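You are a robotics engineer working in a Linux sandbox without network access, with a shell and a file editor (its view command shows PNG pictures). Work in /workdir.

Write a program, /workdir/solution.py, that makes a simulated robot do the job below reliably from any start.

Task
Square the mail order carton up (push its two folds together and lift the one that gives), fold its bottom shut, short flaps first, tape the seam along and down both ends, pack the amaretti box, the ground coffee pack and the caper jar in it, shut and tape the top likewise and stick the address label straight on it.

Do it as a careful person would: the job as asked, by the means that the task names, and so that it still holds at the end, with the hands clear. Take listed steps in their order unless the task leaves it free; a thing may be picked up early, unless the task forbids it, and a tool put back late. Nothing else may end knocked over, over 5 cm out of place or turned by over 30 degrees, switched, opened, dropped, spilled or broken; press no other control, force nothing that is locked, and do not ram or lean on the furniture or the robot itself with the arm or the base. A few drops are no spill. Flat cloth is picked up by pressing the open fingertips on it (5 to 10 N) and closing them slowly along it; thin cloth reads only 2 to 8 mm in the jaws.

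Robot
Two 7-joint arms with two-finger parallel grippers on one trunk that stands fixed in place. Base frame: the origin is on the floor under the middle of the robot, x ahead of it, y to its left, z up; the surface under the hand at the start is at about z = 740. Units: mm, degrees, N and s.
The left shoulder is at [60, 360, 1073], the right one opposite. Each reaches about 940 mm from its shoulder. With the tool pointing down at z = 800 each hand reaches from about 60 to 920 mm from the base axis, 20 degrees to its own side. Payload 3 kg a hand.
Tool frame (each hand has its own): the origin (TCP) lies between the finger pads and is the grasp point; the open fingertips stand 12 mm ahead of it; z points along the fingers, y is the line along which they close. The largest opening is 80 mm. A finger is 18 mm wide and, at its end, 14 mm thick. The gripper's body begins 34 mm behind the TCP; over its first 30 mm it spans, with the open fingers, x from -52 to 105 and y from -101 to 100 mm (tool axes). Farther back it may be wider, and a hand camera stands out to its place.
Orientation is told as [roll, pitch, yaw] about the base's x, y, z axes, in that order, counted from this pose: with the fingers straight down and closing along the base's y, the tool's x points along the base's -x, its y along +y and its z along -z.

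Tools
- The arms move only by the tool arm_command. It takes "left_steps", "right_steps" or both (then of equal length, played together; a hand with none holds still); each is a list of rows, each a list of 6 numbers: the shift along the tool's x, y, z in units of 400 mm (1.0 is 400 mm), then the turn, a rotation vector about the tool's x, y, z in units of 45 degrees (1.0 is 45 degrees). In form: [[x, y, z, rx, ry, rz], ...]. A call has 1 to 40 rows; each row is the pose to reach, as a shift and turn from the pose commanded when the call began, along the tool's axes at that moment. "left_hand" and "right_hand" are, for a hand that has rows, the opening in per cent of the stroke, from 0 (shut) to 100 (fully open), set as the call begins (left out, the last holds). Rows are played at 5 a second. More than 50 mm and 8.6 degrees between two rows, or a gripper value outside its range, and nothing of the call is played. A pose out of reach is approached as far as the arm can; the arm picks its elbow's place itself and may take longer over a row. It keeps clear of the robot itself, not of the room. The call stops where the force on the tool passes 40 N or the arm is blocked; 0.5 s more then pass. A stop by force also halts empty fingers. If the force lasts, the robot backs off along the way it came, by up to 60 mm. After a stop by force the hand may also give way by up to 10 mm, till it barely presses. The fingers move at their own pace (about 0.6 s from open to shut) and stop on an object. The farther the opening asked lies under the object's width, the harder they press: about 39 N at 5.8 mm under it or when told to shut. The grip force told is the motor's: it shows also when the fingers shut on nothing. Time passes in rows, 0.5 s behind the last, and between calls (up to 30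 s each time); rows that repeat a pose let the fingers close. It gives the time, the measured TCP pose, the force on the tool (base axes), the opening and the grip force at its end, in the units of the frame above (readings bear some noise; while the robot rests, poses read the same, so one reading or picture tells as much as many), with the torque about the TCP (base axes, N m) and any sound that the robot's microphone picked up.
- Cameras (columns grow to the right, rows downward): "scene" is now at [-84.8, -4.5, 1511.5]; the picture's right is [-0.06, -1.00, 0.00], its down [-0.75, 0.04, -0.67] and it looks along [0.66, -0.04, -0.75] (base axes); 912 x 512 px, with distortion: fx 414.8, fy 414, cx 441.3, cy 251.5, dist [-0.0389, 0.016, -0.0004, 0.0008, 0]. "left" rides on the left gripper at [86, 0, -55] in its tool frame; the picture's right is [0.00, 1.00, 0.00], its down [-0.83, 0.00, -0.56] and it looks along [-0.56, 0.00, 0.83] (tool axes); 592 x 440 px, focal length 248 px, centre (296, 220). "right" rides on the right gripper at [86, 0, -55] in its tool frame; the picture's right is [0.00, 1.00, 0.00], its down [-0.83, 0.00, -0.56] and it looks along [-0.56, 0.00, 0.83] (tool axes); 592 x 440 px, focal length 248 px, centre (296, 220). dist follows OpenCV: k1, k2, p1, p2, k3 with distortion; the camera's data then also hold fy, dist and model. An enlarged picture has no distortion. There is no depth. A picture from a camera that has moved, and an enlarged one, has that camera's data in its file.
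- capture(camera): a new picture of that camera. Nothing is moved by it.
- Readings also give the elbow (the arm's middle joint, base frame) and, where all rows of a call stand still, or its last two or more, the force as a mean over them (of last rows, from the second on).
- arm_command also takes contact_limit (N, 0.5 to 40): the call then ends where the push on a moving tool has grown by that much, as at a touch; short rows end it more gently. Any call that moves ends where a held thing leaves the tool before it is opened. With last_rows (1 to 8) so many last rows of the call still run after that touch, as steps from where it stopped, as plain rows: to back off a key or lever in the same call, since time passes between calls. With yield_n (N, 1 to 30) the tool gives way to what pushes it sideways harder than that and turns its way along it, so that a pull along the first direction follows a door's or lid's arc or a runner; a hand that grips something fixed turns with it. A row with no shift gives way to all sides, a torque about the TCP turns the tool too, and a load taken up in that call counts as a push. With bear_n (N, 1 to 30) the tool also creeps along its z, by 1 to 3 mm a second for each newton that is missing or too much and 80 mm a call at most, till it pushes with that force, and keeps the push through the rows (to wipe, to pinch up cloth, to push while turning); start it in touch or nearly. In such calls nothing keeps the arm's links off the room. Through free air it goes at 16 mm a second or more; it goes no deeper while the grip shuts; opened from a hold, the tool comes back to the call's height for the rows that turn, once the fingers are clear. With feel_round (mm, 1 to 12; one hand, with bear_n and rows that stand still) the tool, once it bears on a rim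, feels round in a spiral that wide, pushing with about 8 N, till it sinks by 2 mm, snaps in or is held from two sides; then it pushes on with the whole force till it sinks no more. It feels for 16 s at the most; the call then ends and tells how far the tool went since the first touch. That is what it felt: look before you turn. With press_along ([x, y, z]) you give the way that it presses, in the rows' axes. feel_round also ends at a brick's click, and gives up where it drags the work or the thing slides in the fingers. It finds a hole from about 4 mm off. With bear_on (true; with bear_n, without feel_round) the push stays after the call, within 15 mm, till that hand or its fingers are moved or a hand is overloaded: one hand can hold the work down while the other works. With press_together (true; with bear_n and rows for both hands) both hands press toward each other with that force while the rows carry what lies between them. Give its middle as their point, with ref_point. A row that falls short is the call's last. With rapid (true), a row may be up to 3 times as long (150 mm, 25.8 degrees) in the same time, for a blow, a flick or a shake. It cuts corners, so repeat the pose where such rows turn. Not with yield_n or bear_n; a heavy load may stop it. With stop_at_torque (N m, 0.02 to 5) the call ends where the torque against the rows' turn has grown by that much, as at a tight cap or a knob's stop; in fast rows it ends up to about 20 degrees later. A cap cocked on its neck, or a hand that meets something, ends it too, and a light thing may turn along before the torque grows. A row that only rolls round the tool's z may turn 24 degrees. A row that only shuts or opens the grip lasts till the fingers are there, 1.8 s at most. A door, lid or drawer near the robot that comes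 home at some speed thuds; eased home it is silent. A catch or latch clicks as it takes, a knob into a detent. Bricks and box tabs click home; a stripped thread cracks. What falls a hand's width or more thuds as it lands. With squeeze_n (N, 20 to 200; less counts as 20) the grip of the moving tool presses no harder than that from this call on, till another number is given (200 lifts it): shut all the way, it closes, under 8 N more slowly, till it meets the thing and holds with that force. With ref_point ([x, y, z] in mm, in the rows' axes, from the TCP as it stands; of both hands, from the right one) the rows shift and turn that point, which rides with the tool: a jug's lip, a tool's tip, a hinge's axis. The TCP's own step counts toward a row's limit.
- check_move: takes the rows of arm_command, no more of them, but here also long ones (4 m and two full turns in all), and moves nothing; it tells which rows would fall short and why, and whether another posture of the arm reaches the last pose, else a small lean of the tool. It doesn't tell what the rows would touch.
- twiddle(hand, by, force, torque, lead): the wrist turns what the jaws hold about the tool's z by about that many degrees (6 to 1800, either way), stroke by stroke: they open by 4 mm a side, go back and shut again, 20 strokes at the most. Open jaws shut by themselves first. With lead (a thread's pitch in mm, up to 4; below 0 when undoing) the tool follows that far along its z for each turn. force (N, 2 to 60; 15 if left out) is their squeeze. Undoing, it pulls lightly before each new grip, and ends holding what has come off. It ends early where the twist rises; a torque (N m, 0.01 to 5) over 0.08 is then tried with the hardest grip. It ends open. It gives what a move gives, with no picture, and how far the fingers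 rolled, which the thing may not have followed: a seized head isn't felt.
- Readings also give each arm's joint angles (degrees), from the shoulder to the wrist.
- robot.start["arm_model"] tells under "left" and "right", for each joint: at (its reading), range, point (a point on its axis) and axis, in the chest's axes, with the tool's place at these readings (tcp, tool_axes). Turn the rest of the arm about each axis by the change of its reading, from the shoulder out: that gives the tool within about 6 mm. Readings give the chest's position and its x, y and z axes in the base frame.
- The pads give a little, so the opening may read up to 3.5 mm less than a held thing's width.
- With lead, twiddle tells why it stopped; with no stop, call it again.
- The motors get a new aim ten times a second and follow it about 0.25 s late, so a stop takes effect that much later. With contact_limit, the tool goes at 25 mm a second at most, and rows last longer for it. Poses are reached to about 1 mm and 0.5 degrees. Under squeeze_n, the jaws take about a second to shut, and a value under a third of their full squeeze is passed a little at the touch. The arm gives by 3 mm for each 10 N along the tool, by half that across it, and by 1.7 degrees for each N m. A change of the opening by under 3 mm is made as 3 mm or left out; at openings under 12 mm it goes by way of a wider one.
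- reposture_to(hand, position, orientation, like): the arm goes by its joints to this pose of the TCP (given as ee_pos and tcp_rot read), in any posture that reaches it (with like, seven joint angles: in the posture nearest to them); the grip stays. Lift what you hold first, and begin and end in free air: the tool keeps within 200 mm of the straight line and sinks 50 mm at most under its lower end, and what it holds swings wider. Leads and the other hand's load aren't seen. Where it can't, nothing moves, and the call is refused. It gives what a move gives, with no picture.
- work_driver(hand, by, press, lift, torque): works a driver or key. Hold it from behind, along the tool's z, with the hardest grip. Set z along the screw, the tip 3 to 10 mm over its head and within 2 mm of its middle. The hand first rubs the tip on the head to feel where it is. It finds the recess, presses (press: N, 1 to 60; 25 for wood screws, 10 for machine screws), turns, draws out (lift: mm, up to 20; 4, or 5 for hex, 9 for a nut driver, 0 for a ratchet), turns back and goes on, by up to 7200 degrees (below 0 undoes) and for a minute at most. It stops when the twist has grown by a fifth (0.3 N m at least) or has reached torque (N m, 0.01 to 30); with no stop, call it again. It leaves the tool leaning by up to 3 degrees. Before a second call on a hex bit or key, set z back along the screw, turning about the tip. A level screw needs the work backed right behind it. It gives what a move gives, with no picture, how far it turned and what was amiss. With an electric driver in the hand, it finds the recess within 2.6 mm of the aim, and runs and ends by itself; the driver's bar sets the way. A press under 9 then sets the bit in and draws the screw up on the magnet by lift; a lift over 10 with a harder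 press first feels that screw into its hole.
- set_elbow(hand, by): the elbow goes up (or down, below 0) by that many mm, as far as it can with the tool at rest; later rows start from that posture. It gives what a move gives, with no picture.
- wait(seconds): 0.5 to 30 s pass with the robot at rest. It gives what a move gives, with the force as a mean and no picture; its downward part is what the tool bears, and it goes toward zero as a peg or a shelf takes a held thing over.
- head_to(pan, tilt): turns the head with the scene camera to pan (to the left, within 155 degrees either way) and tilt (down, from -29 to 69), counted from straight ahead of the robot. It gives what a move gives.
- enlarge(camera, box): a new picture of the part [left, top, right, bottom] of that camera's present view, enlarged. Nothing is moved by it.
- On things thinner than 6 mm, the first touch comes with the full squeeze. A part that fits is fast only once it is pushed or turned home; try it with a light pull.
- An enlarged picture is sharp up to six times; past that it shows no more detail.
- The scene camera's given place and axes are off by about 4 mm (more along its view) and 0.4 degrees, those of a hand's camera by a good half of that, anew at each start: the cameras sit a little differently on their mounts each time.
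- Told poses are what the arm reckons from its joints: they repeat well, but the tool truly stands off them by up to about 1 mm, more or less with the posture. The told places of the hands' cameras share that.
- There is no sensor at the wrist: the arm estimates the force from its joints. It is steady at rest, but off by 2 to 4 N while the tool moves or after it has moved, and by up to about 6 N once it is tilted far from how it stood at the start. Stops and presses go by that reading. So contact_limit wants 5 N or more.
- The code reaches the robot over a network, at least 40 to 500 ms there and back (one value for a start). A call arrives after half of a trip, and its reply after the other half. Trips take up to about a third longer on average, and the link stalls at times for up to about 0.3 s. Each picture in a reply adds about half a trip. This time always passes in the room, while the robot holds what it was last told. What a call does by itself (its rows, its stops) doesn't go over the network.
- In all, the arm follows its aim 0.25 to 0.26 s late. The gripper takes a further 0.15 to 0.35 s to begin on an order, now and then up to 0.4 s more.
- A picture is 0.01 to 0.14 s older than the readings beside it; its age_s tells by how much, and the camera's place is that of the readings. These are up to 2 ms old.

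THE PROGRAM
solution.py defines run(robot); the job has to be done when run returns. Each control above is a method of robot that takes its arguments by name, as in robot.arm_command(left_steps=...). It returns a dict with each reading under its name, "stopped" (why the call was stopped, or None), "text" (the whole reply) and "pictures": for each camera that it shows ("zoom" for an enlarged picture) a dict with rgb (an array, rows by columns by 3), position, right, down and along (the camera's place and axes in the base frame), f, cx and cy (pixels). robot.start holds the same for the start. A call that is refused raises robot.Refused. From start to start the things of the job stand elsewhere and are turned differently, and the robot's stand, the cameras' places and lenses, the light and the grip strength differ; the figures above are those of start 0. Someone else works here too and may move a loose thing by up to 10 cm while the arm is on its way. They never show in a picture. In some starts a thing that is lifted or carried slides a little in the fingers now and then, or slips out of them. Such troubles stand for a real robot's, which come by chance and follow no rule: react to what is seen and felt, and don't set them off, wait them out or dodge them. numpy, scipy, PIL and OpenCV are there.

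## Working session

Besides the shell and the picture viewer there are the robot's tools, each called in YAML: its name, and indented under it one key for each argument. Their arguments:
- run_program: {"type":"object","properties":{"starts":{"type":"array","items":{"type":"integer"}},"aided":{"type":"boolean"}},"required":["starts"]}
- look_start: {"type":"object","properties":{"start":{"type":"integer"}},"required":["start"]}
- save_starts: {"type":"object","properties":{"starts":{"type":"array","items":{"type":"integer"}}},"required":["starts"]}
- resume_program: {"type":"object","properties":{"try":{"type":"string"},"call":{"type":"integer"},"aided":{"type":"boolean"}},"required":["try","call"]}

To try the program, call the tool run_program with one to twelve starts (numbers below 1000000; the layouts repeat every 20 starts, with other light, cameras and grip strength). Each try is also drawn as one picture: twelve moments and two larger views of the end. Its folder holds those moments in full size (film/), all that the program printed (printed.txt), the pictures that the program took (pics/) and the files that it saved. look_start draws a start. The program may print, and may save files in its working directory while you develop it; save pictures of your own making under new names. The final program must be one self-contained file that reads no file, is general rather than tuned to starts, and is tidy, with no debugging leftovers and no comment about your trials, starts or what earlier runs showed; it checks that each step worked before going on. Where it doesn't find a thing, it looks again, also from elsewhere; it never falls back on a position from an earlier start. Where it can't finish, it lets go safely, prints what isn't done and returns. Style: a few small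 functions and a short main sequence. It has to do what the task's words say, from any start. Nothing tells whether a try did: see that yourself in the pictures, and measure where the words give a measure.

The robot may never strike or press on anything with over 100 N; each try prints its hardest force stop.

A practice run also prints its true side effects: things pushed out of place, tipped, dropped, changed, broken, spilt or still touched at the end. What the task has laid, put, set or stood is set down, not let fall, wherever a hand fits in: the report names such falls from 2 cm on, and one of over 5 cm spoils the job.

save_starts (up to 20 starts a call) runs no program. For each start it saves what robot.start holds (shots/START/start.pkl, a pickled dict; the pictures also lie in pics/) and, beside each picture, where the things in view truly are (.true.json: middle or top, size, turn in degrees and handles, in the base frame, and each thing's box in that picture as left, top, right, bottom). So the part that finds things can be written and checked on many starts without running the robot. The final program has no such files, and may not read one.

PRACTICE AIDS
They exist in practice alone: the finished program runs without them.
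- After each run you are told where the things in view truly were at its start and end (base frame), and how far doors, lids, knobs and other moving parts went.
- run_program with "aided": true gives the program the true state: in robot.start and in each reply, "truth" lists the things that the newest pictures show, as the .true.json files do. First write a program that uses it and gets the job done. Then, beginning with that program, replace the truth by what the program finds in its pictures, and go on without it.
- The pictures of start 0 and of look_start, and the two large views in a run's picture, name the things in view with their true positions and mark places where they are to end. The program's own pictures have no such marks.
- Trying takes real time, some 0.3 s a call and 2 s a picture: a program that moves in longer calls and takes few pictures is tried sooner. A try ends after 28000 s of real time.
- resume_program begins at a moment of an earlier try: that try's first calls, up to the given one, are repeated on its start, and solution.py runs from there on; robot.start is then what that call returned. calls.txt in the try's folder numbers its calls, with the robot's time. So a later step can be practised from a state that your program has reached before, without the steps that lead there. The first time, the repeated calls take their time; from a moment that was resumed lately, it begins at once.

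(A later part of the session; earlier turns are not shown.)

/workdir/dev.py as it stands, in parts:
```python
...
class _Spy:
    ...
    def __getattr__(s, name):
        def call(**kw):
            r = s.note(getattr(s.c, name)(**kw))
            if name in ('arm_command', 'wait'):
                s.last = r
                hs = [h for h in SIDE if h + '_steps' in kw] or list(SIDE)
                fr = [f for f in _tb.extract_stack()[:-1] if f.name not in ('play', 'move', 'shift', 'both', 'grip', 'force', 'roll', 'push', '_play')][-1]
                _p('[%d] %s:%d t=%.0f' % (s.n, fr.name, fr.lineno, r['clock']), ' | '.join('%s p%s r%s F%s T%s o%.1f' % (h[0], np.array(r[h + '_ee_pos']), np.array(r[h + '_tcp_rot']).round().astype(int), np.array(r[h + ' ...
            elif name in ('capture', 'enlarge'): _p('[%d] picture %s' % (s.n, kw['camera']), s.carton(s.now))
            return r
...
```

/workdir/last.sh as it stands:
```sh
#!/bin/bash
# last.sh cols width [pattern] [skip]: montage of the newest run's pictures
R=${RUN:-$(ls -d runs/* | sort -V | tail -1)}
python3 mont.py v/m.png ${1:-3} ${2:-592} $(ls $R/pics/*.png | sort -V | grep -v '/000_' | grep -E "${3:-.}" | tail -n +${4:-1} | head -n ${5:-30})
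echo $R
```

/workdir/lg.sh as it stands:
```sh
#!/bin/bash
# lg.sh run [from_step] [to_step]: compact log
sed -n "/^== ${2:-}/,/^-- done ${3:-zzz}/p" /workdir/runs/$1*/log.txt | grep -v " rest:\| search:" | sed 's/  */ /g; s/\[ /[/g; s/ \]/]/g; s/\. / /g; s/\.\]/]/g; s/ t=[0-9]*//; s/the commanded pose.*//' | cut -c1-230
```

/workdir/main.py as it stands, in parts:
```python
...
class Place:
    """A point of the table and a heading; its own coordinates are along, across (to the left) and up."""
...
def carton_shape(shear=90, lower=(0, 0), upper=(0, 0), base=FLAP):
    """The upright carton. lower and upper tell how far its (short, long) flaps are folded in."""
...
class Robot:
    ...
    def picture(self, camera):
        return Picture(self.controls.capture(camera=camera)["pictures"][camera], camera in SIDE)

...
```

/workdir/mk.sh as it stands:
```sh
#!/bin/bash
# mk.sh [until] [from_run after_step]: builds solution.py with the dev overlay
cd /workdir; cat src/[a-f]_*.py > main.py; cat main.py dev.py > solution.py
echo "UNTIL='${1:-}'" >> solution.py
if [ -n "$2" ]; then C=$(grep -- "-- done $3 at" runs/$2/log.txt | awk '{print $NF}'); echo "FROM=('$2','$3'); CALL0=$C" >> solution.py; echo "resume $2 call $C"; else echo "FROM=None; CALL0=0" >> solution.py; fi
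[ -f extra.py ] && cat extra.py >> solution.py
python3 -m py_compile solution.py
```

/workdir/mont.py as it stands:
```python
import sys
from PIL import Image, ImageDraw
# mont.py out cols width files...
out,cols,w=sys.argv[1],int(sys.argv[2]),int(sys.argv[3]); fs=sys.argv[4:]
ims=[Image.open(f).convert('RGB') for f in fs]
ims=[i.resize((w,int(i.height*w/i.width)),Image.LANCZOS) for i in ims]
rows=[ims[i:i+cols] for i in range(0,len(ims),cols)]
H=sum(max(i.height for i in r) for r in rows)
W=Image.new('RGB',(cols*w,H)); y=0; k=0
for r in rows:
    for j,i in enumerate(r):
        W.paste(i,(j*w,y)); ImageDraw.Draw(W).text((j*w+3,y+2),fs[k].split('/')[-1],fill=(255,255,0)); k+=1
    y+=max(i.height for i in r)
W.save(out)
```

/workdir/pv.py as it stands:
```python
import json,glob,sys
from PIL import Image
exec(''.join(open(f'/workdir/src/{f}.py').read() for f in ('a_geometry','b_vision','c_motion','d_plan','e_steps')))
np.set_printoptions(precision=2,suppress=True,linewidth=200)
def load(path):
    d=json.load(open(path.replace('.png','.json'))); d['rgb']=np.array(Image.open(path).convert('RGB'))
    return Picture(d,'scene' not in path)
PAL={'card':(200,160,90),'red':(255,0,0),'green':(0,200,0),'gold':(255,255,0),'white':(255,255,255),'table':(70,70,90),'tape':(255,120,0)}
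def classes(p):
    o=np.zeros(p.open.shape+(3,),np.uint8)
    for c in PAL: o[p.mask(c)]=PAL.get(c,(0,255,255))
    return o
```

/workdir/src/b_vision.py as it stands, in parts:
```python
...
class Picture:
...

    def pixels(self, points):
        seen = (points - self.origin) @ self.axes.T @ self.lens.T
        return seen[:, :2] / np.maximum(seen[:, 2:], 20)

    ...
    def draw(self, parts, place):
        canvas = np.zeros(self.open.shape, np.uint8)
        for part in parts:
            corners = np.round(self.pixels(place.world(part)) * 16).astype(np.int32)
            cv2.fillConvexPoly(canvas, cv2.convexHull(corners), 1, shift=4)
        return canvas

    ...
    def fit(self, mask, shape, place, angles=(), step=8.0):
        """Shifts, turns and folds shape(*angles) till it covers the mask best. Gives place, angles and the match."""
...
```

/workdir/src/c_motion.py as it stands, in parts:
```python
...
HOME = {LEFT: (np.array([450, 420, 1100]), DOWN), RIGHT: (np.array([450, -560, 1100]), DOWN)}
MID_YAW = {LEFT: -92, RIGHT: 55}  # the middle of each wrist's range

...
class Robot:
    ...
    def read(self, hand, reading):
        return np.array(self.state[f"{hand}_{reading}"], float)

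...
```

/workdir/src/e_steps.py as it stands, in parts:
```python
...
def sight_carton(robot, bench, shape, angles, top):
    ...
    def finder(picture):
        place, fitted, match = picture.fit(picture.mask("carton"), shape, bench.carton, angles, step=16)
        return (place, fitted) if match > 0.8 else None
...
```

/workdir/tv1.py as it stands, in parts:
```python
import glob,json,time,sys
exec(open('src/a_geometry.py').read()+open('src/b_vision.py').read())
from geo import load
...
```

View /workdir/runs/052_start9/film.png

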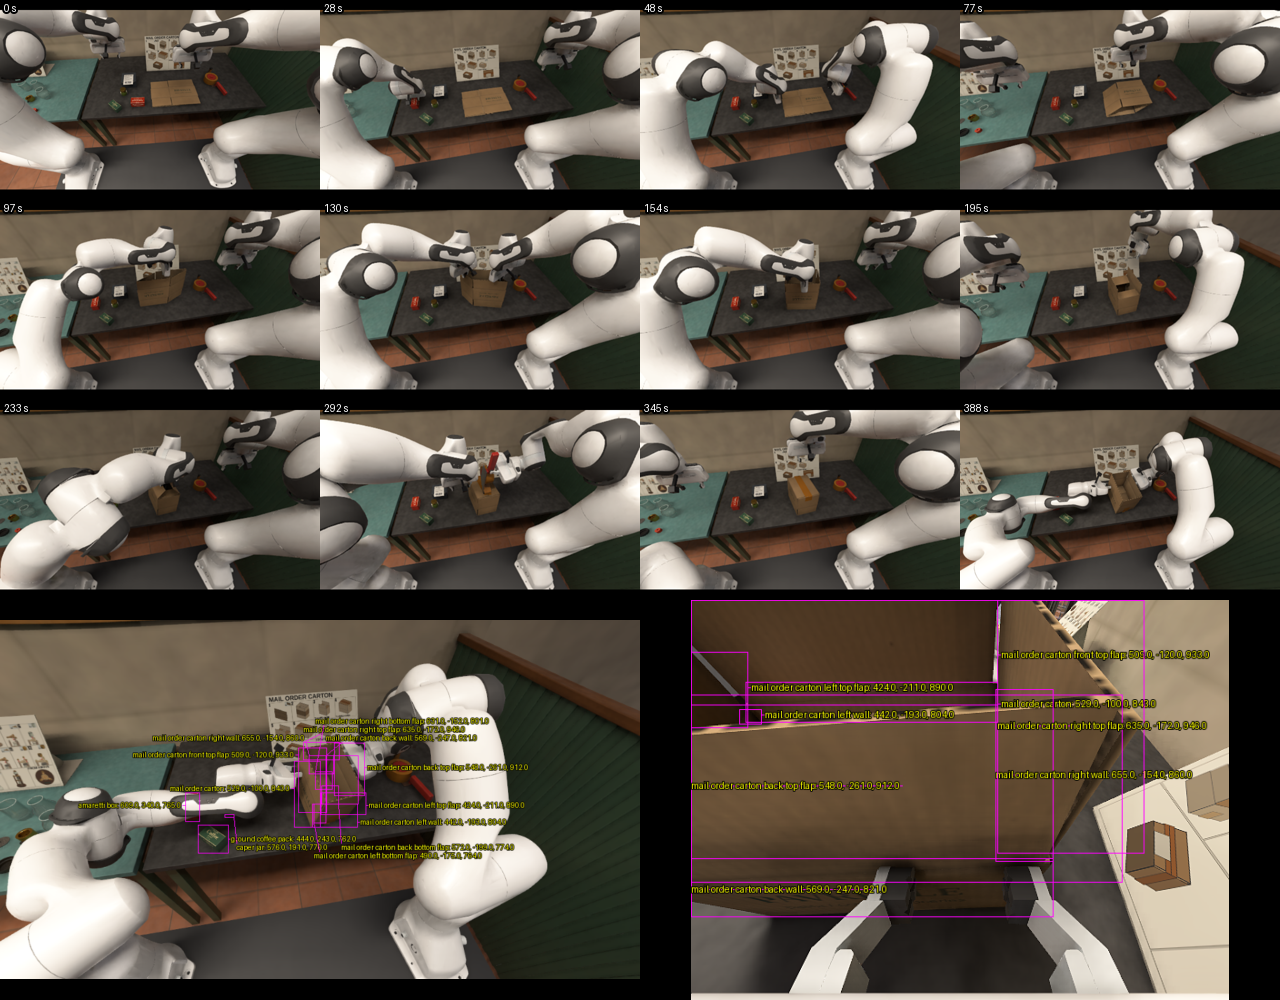

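```bash
cd /workdir && sed -i 's/MID_YAW = {LEFT: -92, RIGHT: 55}/MID_YAW = {LEFT: -65, RIGHT: 55}/' src/c_motion.py && python3 - <<'EOF'
s=open('dev.py').read()
s=s.replace("o%.1f' % (h[0],","o%.1f e%d' % (h[0],").replace("r[h + '_opening']) for h in hs)","r[h + '_opening'], r[h + '_elbow'][2]) for h in hs)")
open('dev.py','w').write(s)
EOF
./mk.sh fold_top 051_start9 tape_bottom
```

```text
resume 051_start9 call 137
```

resume_program:
  try: "051_start9"
  call: 137
  aided: true

```text
start 9: the program ran to its end; ended at 597 s after 102 calls; force stops 0; side effects: amaretti box was let fall 2 cm into its place; picture: runs/053_start9/film.png
truly, at the start (base frame, mm): mail order carton middle [560.0, -135.0, 742.0], turned -90.0 degrees; amaretti box middle [468.0, 77.0, 765.0], turned 88.0 degrees; mail order carton inside top [510.0, -135.0, 818.0], turned -90.0 degrees; ground coffee pack middle [444.0, 243.0, 762.0], turned -133.0 degrees; caper jar middle [576.0, 191.0, 770.0], turned 104.0 degrees; address label middle [665.0, 150.0, 815.0], turned -90.0 degrees; label feeder middle [691.0, 150.0, 777.0], turned -90.0 degrees; mail order carton back bottom flap middle [466.0, -285.0, 751.0], turned to 0.0 degrees (shut 90.0, open 0.0); mail order carton back wall middle [560.0, -285.0, 751.0], turned to 178.0 degrees (shut 90.0, open 0.0); mail order carton front bottom flap middle [466.0, -135.0, 742.0], turned to 0.0 degrees (shut 90.0, open 0.0); mail order carton left bottom flap middle [470.0, -100.0, 748.0], turned to 0.0 degrees (shut 90.0, open 0.0); mail order carton left wall middle [560.0, -100.0, 748.0], turned to 2.0 degrees (shut 90.0, open 0.0); mail order carton back top flap middle [654.0, -285.0, 751.0], turned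 to 0.0 degrees (shut 90.0, open 0.0); mail order carton front top flap middle [654.0, -135.0, 742.0], turned to 0.0 degrees (shut 90.0, open 0.0); mail order carton left top flap middle [650.0, -100.0, 748.0], turned to 0.0 degrees (shut 90.0, open 0.0)
truly, at the end (base frame, mm): mail order carton middle [539.0, -94.0, 797.0], turned 8.0 degrees; amaretti box middle [498.0, -163.0, 772.0], turned 8.0 degrees; mail order carton inside top [549.0, -170.0, 748.0], turned 8.0 degrees; ground coffee pack middle [604.0, -144.0, 770.0], turned 8.0 degrees; caper jar middle [566.0, -217.0, 774.0], turned 53.0 degrees; address label middle [665.0, 150.0, 815.0], turned -90.0 degrees; mail order carton back top flap middle [563.0, -218.0, 879.0], turned to 47.0 degrees (shut 90.0, open 0.0); mail order carton back wall middle [567.0, -245.0, 797.0], turned to 92.5 degrees (shut 90.0, open 0.0); mail order carton right top flap middle [626.0, -161.0, 850.0], turned to 88.6 degrees (shut 90.0, open 0.0); mail order carton left top flap middle [479.0, -179.0, 850.0], turned to 88.4 degrees (shut 90.0, open 0.0); mail order carton front top flap middle [542.0, -118.0, 883.0], turned to 38.1 degrees (shut 90.0, open 0.0); mail order carton right wall middle [663.0, -154.0, 797.0], turned to 87.5 degrees (shut 90.0, open 0.0); mail order carton left wall middle [442.0, -186.0, 797.0], turned to 87.5 degrees (shut 90.0, open 0.0); mail order carton back bottom flap middle [561.0, -208.0, 742.0], turned to 90.0 degrees (shut 90.0, open 0.0); mail order carton right bottom flap middle [626.0, -161.0, 745.0], turned to 89.7 degrees (shut 90.0, open 0.0); mail order carton left bottom flap middle [479.0, -179.0, 745.0], turned to 89.7 degrees (shut 90.0, open 0.0)
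truly, parts that move: mail order carton back bottom flap turns from 90 (shut) to 0 (open) degrees: 0 at the start, 0 to 90.3 on the way, 90 at the end; mail order carton back wall turns from 90 (shut) to 0 (open) degrees: 178 at the start, 92.5 to 178 on the way, 92.5 at the end; mail order carton front bottom flap turns from 90 (shut) to 0 (open) degrees: 0 at the start, 0 to 90.3 on the way, 90.1 at the end; mail order carton left bottom flap turns from 90 (shut) to 0 (open) degrees: 0 at the start, 0 to 90.2 on the way, 89.7 at the end; mail order carton left wall turns from 90 (shut) to 0 (open) degrees: 2 at the start, 2 to 87.5 on the way, 87.5 at the end; mail order carton back top flap turns from 90 (shut) to 0 (open) degrees: 0 at the start, -105 to 90.3 on the way, 47 at the end; mail order carton front top flap turns from 90 (shut) to 0 (open) degrees: 0 at the start, -104.6 to 90.3 on the way, 38.1 at the end; mail order carton left top flap turns from 90 (shut) to 0 (open) degrees: 0 at the start, -1.3 to 114.3 on the way, 88.4 at the end
reached fold_top call 239
clock 596.5 real 230 s
```

```bash
cd /workdir && ./lg.sh 053 turn_over | sed 's/ T\[[^]]*\]//g' | sed -n '8,200p' | cut -c1-170; RUN=runs/053_start9 ./last.sh 4 444 '_left|_right' 2 20
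```

```text
[144] quarter_turn:980 l p[611.9 -73.4 935.7] r[-90 0 2] F[-1.9 11.4 -0.9] o39.9 e1029 | r p[636.7 -255.2 936.1] r[91 0 17] F[-1.6 -8.6 -0.4] o40.2 e1232 
[145] quarter_turn:981 l p[608.2 -63.9 925.6] r[-90 0 1] F[0.3 2 0.2] o39.6 e1064 | r p[637.6 -263.6 924.5] r[90 0 17] F[-2.1 2.2 -0.9] o39.9 e1225 
[146] quarter_turn:982 l p[603.2 -34.4 954.4] r[-90 0 1] F[2.3 2.3 -0.3] o39.6 e1086 | r p[642.8 -293.8 952.9] r[90 0 17] F[-3.4 1.8 -1.6] o39.9 e1233 
[147] quarter_turn:977 l p[514.2 -48.6 954.4] r[-90 0 21] F[2.7 2.8 -1] o39.6 e1116 | r p[553.4 -308.1 953.7] r[90 0 -3] F[-4 2.2 -1.8] o39.9 e1320 
[148] quarter_turn:978 l p[519.3 -80.5 924.2] r[-90 0 21] F[0.8 4.1 0.5] o39.6 e1098 | r p[548.2 -275.9 923.7] r[90 0 -3] F[-1.5 0 0.3] o39.9 e1310 
[149] quarter_turn:979 l p[520.7 -87.5 933.4] r[-90 0 21] F[-1 14.2 -5.4] o40.2 e1109 | r p[547.7 -269.8 936.9] r[91 1 -3] F[-1 -9.2 3.2] o40.5 e1318 
[150] quarter_turn:980 l p[602.4 -74.5 863.7] r[0 78 99] F[-5 12.3 0.6] o40.2 e1217 | r p[630.7 -257.7 863.9] r[0 78 -82] F[1.9 -9.6 -1.1] o40.5 e1242 
[151] quarter_turn:981 l p[601.5 -65.1 853.4] r[1 78 100] F[0.6 0.9 -0.3] o39.6 e1212 | r p[630.9 -264.2 853] r[0 78 -82] F[-3.4 2 -1.2] o39.9 e1232 
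[152] quarter_turn:982 l p[596.2 -36.1 882.1] r[1 78 100] F[0.8 2.4 -0.1] o39.6 e1243 | r p[635.5 -294.3 880.8] r[-1 78 -82] F[-4.2 1.5 -1.6] o39.9 e1241 
[153] turn_over:992 l p[553 -4.1 971.7] r[1 78 100] F[0.2 2.3 -1.1] o39.6 e1327 | r p[604 -338.6 970.8] r[-2 78 -83] F[-1.5 1.1 -1.3] o39.9 e1299 
[154] turn_over:993 l p[514.3 50.9 1042.1] r[0 0 9] F[-1.2 0.7 0.5] o39.6 e1386 | r p[584.7 -402.4 1041.3] r[0 0 9] F[-1 0 2.4] o39.9 e1390 
-- done turn_over at call 155
== splay_top
[157] picture right bbf=90 btf=0 bw=92 fbf=90 ftf=1 lbf=90 ltf=0 lw=87 rtf=0 rw=87 C[545 -172 797] yaw 6.2
 saw carton (546.2 -172.0 7.0) [] match 0.92
[158] splay_top:840 l p[525.9 2 1014.8] r[0 -25 -83] F[-0.1 1.3 0.4] o39.6 e1381 | r p[568.1 -345.8 1012.6] r[0 -25 97] F[-0.4 0.7 1.4] o39.9 e1387 
[159] splay_top:841 l p[540.7 -115.7 965.6] r[0 -25 -83] F[-0.5 0.3 -0.3] o39.6 e1333 | r p[553.3 -229.1 962.4] r[0 -25 97] F[-0.4 0.3 -0.1] o39.9 e1383 
[160] splay_top:842 l p[529.9 -34.6 853] r[0 -25 -83] F[-1.4 1.6 3.4] o39.6 e1311 | r p[563.2 -309.8 852.2] r[0 -25 97] F[-3.6 0.6 5.2] o39.9 e1343 
[161] splay_top:843 l p[531.6 -47.6 992.7] r[0 -25 -83] F[-0.5 0.8 0.3] o39.6 e1364 | r p[561.5 -296.6 991.9] r[0 -25 97] F[-1 1.4 -1.6] o39.9 e1387 
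-- done splay_top at call 162
== pack_goods
[164] picture right bbf=90 btf=-52 bw=92 fbf=90 ftf=-52 lbf=90 ltf=0 lw=87 rtf=0 rw=87 C[544 -172.5 797] yaw 6.9
 saw carton (546.5 -171.2 8.2) [-54.1] match 0.95
[167] picture left btf=-52 bw=92 ftf=-52 ltf=0 I[541.0, -173.0, 748.0] 7.0
 saw amaretti box (610.2 341.2 -0.1) err 1.2 1.2 -0.1 match 0.95
[168] pick_good:610 l p[609.8 342.1 869.5] r[0 0 0] F[-0.8 0.3 0.4] o67.5 e1344 
[169] picture left btf=-52 bw=92 ftf=-52 ltf=0 I[541.0, -173.0, 748.0] 7.0
[170] pick_good:615 l p[611.4 342 836.1] r[0 0 1] F[-2.8 0.3 1.2] o67.5 e1328 
[171] pick_good:616 l p[611.1 341.5 794.6] r[0 0 0] F[-1.5 0 1.8] o67.5 e1308 
[172] pick_good:617 l p[611.2 341.5 794.1] r[0 0 0] F[-1.1 -0.3 1.5] o47.4 e1308 
[173] pick_good:618 l p[610.7 341.7 824.2] r[0 0 1] F[-0.5 -0.1 -0.9] o47.4 e1324 
[174] pack_good:1008 l p[505.7 -161.8 969] r[0 0 -171] F[-0.7 0.7 0.4] o47.4 e1286 
[175] picture left bbf=90 btf=-52 bw=92 fbf=90 ftf=-52 lbf=90 ltf=0 lw=87 rtf=0 rw=87 C[544 -172.5 797] yaw 6.9
[176] pack_good:1010 l p[505.1 -162 904.7] r[0 0 -172] F[-1.6 1.1 -1] o47.4 e1264 
[177] pack_good:1011 l p[488.2 -165.8 822.3] r[0 0 -172] F[-1.9 1.6 12.2] o47.4 e1232 
[178] let_go_of_good:623 l p[487.8 -165.9 826.2] r[-1 0 -172] F[-1.2 -0.4 4.5] o56.4 e1233 
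[179] let_go_of_good:624 l p[488.8 -162.9 876.1] r[0 0 -172] F[-0.7 1.3 -0.3] o56.4 e1260 
[180] pack_good:1013 l p[475.8 36.8 989] r[0 0 -36] F[-0.5 -0.4 -0.6] o56.4 e1385 
[182] picture right btf=-52 fbf=90 ftf=-52 lbf=89 ltf=0 lw=87 rbf=89 rtf=0 rw=87 C[544 -171.5 797] yaw 7.4
 saw carton (546.0 -170.8 8.2) [-57.7] match 0.86
[185] picture left btf=-52 bw=92 ftf=-52 ltf=0 I[541.0, -172.0, 748.0] 7.0
 saw ground coffee pack (445.7 244.1 45.5) err 1.7 1.1 -1.5 match 0.96
[186] pick_good:610 l p[444.5 243 862.4] r[0 0 -134] F[-2.1 0 1.3] o64.5 e1388 
[187] picture left btf=-52 bw=92 fbf=90 ftf=-52 lbf=89 ltf=0 lw=87 I[541.0, -172.0, 748.0] 7.0
[188] pick_good:615 l p[444.7 240 829.8] r[0 0 -133] F[-0.6 -0.3 0.8] o64.5 e1377 
[189] pick_good:616 l p[444.1 239.4 787.2] r[0 0 -133] F[-1.4 -0.6 0.3] o64.5 e1356 
[190] pick_good:617 l p[444.1 239.4 787.2] r[0 0 -133] F[-1.5 -1 0.7] o47.1 e1356 
[191] pick_good:618 l p[444.3 239.6 817.5] r[0 0 -133] F[-1.2 -0.3 -1.6] o47.1 e1372 
[192] pack_good:1008 l p[595.7 -149.1 970] r[0 0 8] F[-1.3 0.8 -0.4] o47.1 e1260 
[193] picture left bbf=90 btf=-52 bw=92 fbf=90 ftf=-52 ltf=0 lw=87 rbf=89 rtf=0 rw=87 C[544 -171.5 797] yaw 7.4
[194] pack_good:1010 l p[595.2 -148.4 904.8] r[0 0 8] F[-1.4 1.1 0.1] o47.1 e1241 
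[195] pack_good:1011 l p[603.1 -147.7 821.3] r[0 0 9] F[-2.9 2.9 8.5] o47.1 e1197 
[196] let_go_of_good:623 l p[602.5 -147.8 823.9] r[2 0 9] F[-2.1 -1.4 4] o56.1 e1195 
[197] let_go_of_good:624 l p[603.3 -145.1 876.9] r[0 0 9] F[-1.4 -0.4 0.5] o56.1 e1227 
[198] pack_good:1013 l p[567.3 49.8 989] r[0 0 -37] F[-1.9 0 1.5] o56.1 e1362 
[200] picture right btf=-52 fbf=90 ftf=-52 lbf=89 ltf=0 lw=87 rbf=89 rtf=-1 rw=87 C[548.5 -171.5 797] yaw 9.0
 saw carton (550.8 -170.2 10.0) [-54.5] match 0.83
[203] picture left btf=-52 fbf=90 ftf=-52 ltf=0 lw=87 rbf=89 rtf=-1 rw=87 C[548.5 -171.5 797] yaw 9.0
 saw caper jar (578.5 191.8 79.6) err 2.5 0.8 -24.4 match 0.93
[204] pick_good:610 l p[579.8 191.9 874.8] r[0 0 -30] F[-2.6 -0.8 1.7] o68.1 e1350 
[205] picture left btf=-52 fbf=90 ftf=-52 lbf=89 ltf=0 rbf=89 rtf=-1 rw=87 I[546.0, -172.0, 748.0] 9.0
[206] pick_good:615 l p[576.7 192.4 840.8] r[0 0 -30] F[-0.8 0.5 0.8] o68.1 e1338 
[207] pick_good:616 l p[576.8 192.8 798.9] r[0 0 -30] F[-1 0.7 1.1] o68.1 e1317 
[208] pick_good:617 l p[576.8 192.6 799.3] r[0 0 -30] F[-0.8 0.1 1.1] o43.2 e1317 
[209] pick_good:618 l p[576.7 193 828.8] r[0 0 -30] F[-0.3 0.7 -1.8] o43.2 e1332 
[210] pack_good:1008 l p[560.1 -210.1 970.9] r[0 0 -80] F[-0.9 0.8 -0.2] o43.2 e1232 
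[211] picture left bbf=90 btf=-52 bw=92 ftf=-52 lbf=89 ltf=0 lw=87 rbf=89 rtf=-1 rw=87 C[548.5 -171.5 797] yaw 9.0
[212] pack_good:1010 l p[560.2 -210 905.9] r[0 0 -80] F[-0.9 0.3 -0.1] o43.2 e1213 
[213] pack_good:1011 l p[560.9 -212.2 814.5] r[0 -1 -80] F[-1.5 -1.6 8.1] o43.2 e1171 
[214] let_go_of_good:623 l p[561.3 -212 816] r[0 -2 -80] F[-2.8 2 2.6] o52.2 e1174 
[215] let_go_of_good:624 l p[560.2 -211.2 870.2] r[0 0 -80] F[-0.7 0 0] o52.2 e1198 
[216] pack_good:1013 l p[526.3 -13.2 989.9] r[0 0 -35] F[-0.6 -0.8 0.9] o52.2 e1361 
-- done pack_goods at call 217
== fold_top
[219] picture right bbf=90 btf=-52 bw=92 fbf=90 ftf=-52 lbf=89 ltf=0 lw=87 rtf=-1 rw=87 C[548.5 -171.5 797] yaw 9.0
[221] picture right bbf=90 btf=-52 bw=92 fbf=90 ftf=-52 lbf=89 ltf=0 lw=87 rtf=-1 rw=87 C[548.5 -171.5 797] yaw 9.0
 saw carton (550.8 -170.2 10.0) [-52.3] match 0.87
[222] fold_short_flaps:794 l p[363.3 -196.7 968.6] r[0 -18 -80] F[-1.6 1.9 0.7] o80.1 e1356 | r p[738.3 -144 968.3] r[0 -18 100] F[-0.9 1 -0.3] o80.1 e1284 
[223] fold_short_flaps:795 l p[368.5 -196 900.9] r[0 -18 -80] F[-0.6 0.9 0] o80.1 e1331 | r p[733.5 -145.4 900.5] r[0 -18 100] F[-1.7 0.6 0.8] o80.1 e1264 
[224] fold_short_flaps:797 l p[434.5 -184.4 849.7] r[1 -18 -80] F[-1.3 -0.8 5.9] o79.8 e1296 | r p[669.4 -156.5 851.3] r[0 -18 100] F[-0.8 -0.4 7.4] o79.8 e1289 
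[225] fold_short_flaps:798 l p[433.8 -184.3 888.4] r[0 -18 -80] F[-0.4 0.5 1] o80.1 e1315 | r p[668.1 -156.7 888.7] r[0 -18 100] F[-0.9 0.3 0.2] o80.1 e1305 
[226] fold_short_flaps:799 l p[382.9 -44.1 988.4] r[0 -18 -80] F[-1.4 0.8 0.7] o80.1 e1394 | r p[719.2 -296.8 988.1] r[0 -18 100] F[0.7 1.3 1.4] o80.1 e1316 
[227] fold_top:859 l p[545.3 -135.7 958.9] r[0 0 -80] F[-1.7 -0.5 1.6] o38.4 e1298 
[228] fold_top:860 l p[545.4 -135.7 869.3] r[0 0 -80] F[-1.8 0.2 0.8] o0.6 e1266 
[229] fold_top:861 l p[545.7 -136.2 816.7] r[0 0 -80] F[0.4 0.2 9.6] o0.6 e1239 
[230] get_under:857 r p[582.2 -350.6 877.3] r[0 -40 100] F[-1.1 -0.1 -0.7] o80.1 e1333 
[231] fold_top:863 r p[561.3 -226.9 899.4] r[0 -40 100] F[-0.5 -0.1 3.1] o80.1 e1356 
[232] fold_top:864 l p[541.7 -115.9 958.8] r[0 0 -80] F[-0.4 -0.4 -1] o0.6 e1309 
[233] fold_top:865 r p[559 -210.1 869.4] r[0 -40 100] F[-0.8 -1.4 10.9] o80.1 e1345 
[234] get_under:857 l p[519.5 9.6 878.9] r[0 -40 -80] F[-0.5 1.9 1] o79.8 e1343 
[235] fold_top:867 l p[543.6 -131 871.4] r[0 -40 -80] F[-2.2 5.5 7.7] o79.8 e1288 
[236] fold_top:867 l p[543.7 -131 869.4] r[0 -40 -80] F[-3.4 6.3 10.1] o79.8 e1286 
[237] release_long_flaps:810 l p[538.7 -98.3 910.4] r[0 -40 -80] F[0.8 1.1 -0.8] o79.8 e1321 | r p[563.6 -242.3 910.4] r[0 -40 100] F[-1 1.2 -1.2] o80.1 e1358 
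[238] release_long_flaps:811 l p[526.6 -34.7 980.9] r[0 -40 -80] F[0 1.2 0] o79.8 e1369 | r p[574.8 -306.5 980.4] r[0 -40 100] F[-2.7 0.9 -0.4] o80.1 e1373 
-- done fold_top at call 239
runs/053_start9
```

View /workdir/v/m.png

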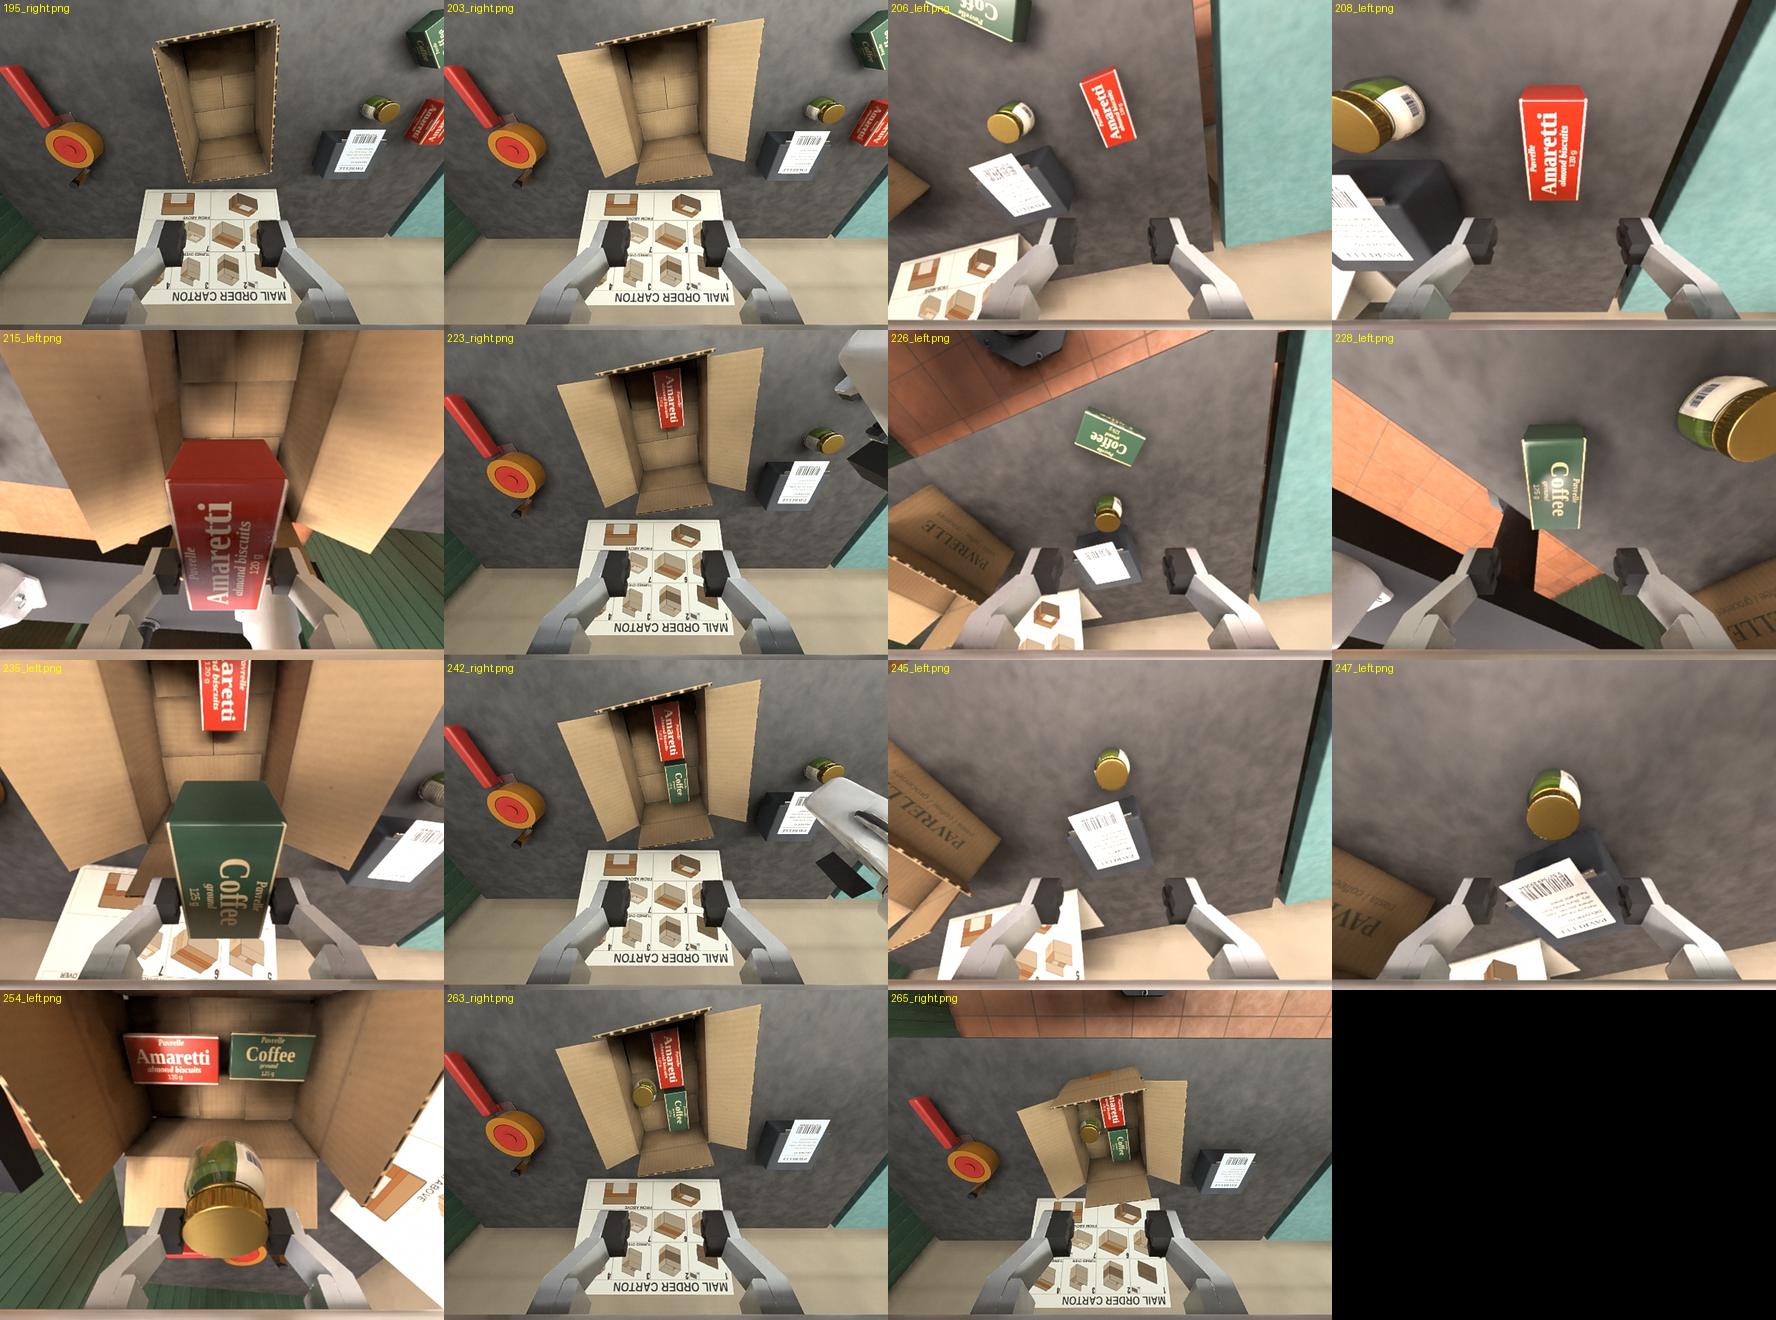

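```bash
cd /workdir
python3 - <<'EOF'
s=open('src/b_vision.py').read()
s=s.replace('''    def pixels(self, points):''','''    def carton_mask(self):
        """Card and tape, and whatever they enclose but the table."""
        mask = self.mask("carton").astype(np.uint8)
        outlines = cv2.findContours(cv2.medianBlur(mask, 3), cv2.RETR_EXTERNAL, cv2.CHAIN_APPROX_SIMPLE)[0]
        return (cv2.drawContours(mask, outlines, -1, 1, cv2.FILLED) > 0) & ~self.mask("table")

    def pixels(self, points):''')
open('src/b_vision.py','w').write(s)
s=open('src/e_steps.py').read()
s=s.replace('picture.fit(picture.mask("carton"), shape, bench.carton','picture.fit(picture.carton_mask(), shape, bench.carton')
open('src/e_steps.py','w').write(s)
EOF
python3 - <<'EOF'
exec(open('/workdir/pv.py').read())
ims=[]
for f,t in (('203',(544,-172.5,6.9)),('242',(548.5,-171.5,9)),('263',(548.5,-171.5,9))):
    p=load('/workdir/runs/053_start9/pics/%s_right.png'%f)
    sh=lambda fold: carton_shape(lower=(90, 90), upper=(0, fold), base=2)
    r=p.fit(p.carton_mask(),sh,Place(546,-178,9),[-55],step=16); print(t,r)
    c=classes(p); c[p.carton_mask()&~p.mask('carton')]=(0,0,255); d=p.draw(sh(*r[1]),r[0]); c[cv2.morphologyEx(d,cv2.MORPH_GRADIENT,np.ones((2,2)))>0]=(0,255,255); ims.append(c)
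Image.fromarray(np.hstack(ims)).save('/workdir/v/m.png')
EOF
./mk.sh stick_label 053_start9 fold_top
```

```text
(544, -172.5, 6.9) (Place(x=np.float64(546.5), y=np.float64(-172.0), yaw=np.float64(8.4)), array([-77.2]), np.float64(0.9641775759194942))
(548.5, -171.5, 9) (Place(x=np.float64(551.0), y=np.float64(-170.5), yaw=np.float64(9.9)), array([-54.4]), np.float64(0.9658492485026556))
(548.5, -171.5, 9) (Place(x=np.float64(550.5), y=np.float64(-170.0), yaw=np.float64(10.2)), array([-52.9]), np.float64(0.965925339316747))
resume 053_start9 call 239
```

View /workdir/v/m.png

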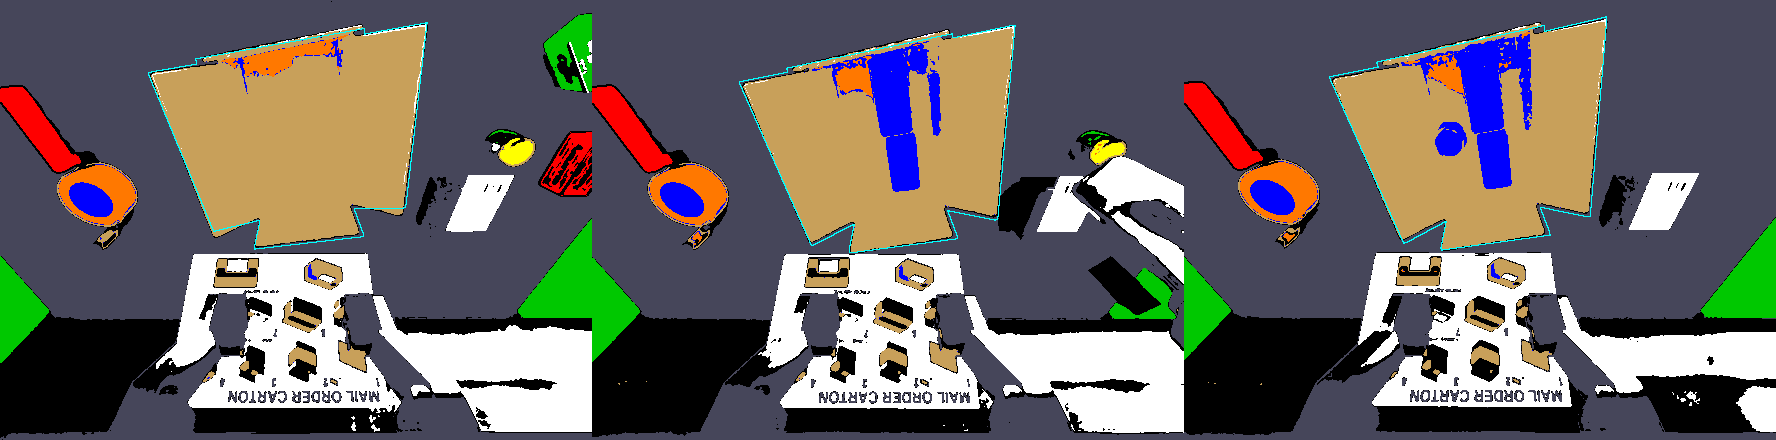

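resume_program:
  try: "053_start9"
  call: 239
  aided: true

```text
start 9: the program ran to its end; ended at 784 s after 78 calls; force stops 0; side effects: parcel label is still touched; amaretti box was let fall 2 cm into its place; picture: runs/054_start9/film.png
truly, at the start (base frame, mm): mail order carton middle [560.0, -135.0, 742.0], turned -90.0 degrees; amaretti box middle [468.0, 77.0, 765.0], turned 88.0 degrees; mail order carton inside top [510.0, -135.0, 818.0], turned -90.0 degrees; ground coffee pack middle [444.0, 243.0, 762.0], turned -133.0 degrees; caper jar middle [576.0, 191.0, 770.0], turned 104.0 degrees; address label middle [665.0, 150.0, 815.0], turned -90.0 degrees; label feeder middle [691.0, 150.0, 777.0], turned -90.0 degrees; mail order carton back bottom flap middle [466.0, -285.0, 751.0], turned to 0.0 degrees (shut 90.0, open 0.0); mail order carton back wall middle [560.0, -285.0, 751.0], turned to 178.0 degrees (shut 90.0, open 0.0); mail order carton front bottom flap middle [466.0, -135.0, 742.0], turned to 0.0 degrees (shut 90.0, open 0.0); mail order carton left bottom flap middle [470.0, -100.0, 748.0], turned to 0.0 degrees (shut 90.0, open 0.0); mail order carton left wall middle [560.0, -100.0, 748.0], turned to 2.0 degrees (shut 90.0, open 0.0); mail order carton back top flap middle [654.0, -285.0, 751.0], turned to 0.0 degrees (shut 90.0, open 0.0); mail order carton front top flap middle [654.0, -135.0, 742.0], turned to 0.0 degrees (shut 90.0, open 0.0); mail order carton left top flap middle [650.0, -100.0, 748.0], turned to 0.0 degrees (shut 90.0, open 0.0)
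truly, at the end (base frame, mm): mail order carton middle [536.0, -94.0, 797.0], turned 9.0 degrees; address label middle [554.0, -205.0, 856.0], turned -80.0 degrees; mail order carton right top flap middle [624.0, -159.0, 849.0], turned to 90.0 degrees (shut 90.0, open 0.0); mail order carton back top flap middle [560.0, -207.0, 853.0], turned to 90.3 degrees (shut 90.0, open 0.0); mail order carton front top flap middle [542.0, -132.0, 853.0], turned to 90.2 degrees (shut 90.0, open 0.0); mail order carton back wall middle [566.0, -245.0, 797.0], turned to 92.5 degrees (shut 90.0, open 0.0); mail order carton right wall middle [661.0, -152.0, 797.0], turned to 87.5 degrees (shut 90.0, open 0.0); mail order carton left top flap middle [478.0, -179.0, 849.0], turned to 90.0 degrees (shut 90.0, open 0.0); mail order carton front bottom flap middle [542.0, -132.0, 742.0], turned to 90.0 degrees (shut 90.0, open 0.0); mail order carton left wall middle [440.0, -187.0, 797.0], turned to 87.5 degrees (shut 90.0, open 0.0); carton leaflet middle [939.0, -210.0, 873.0], turned -90.0 degrees; label feeder middle [691.0, 150.0, 777.0], turned -90.0 degrees; red tape gun middle [633.0, -565.0, 769.0], turned 10.0 degrees
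truly, parts that move: mail order carton back bottom flap turns from 90 (shut) to 0 (open) degrees: 0 at the start, 0 to 90.3 on the way, 90 at the end; mail order carton back wall turns from 90 (shut) to 0 (open) degrees: 178 at the start, 92.5 to 178 on the way, 92.5 at the end; mail order carton front bottom flap turns from 90 (shut) to 0 (open) degrees: 0 at the start, 0 to 90.3 on the way, 90 at the end; mail order carton left bottom flap turns from 90 (shut) to 0 (open) degrees: 0 at the start, 0 to 0 on the way, 0 at the end; mail order carton left wall turns from 90 (shut) to 0 (open) degrees: 2 at the start, 2 to 87.5 on the way, 87.5 at the end; mail order carton back top flap turns from 90 (shut) to 0 (open) degrees: 0 at the start, 0 to 90.3 on the way, 90.3 at the end; mail order carton front top flap turns from 90 (shut) to 0 (open) degrees: 0 at the start, -104.6 to 90.3 on the way, 90.2 at the end; mail order carton left top flap turns from 90 (shut) to 0 (open) degrees: 0 at the start, -1.3 to 114.3 on the way, 90 at the end
FAILED in stick_label call 316 Trouble('a pose is out of reach')
clock 783.3 real 292 s
```

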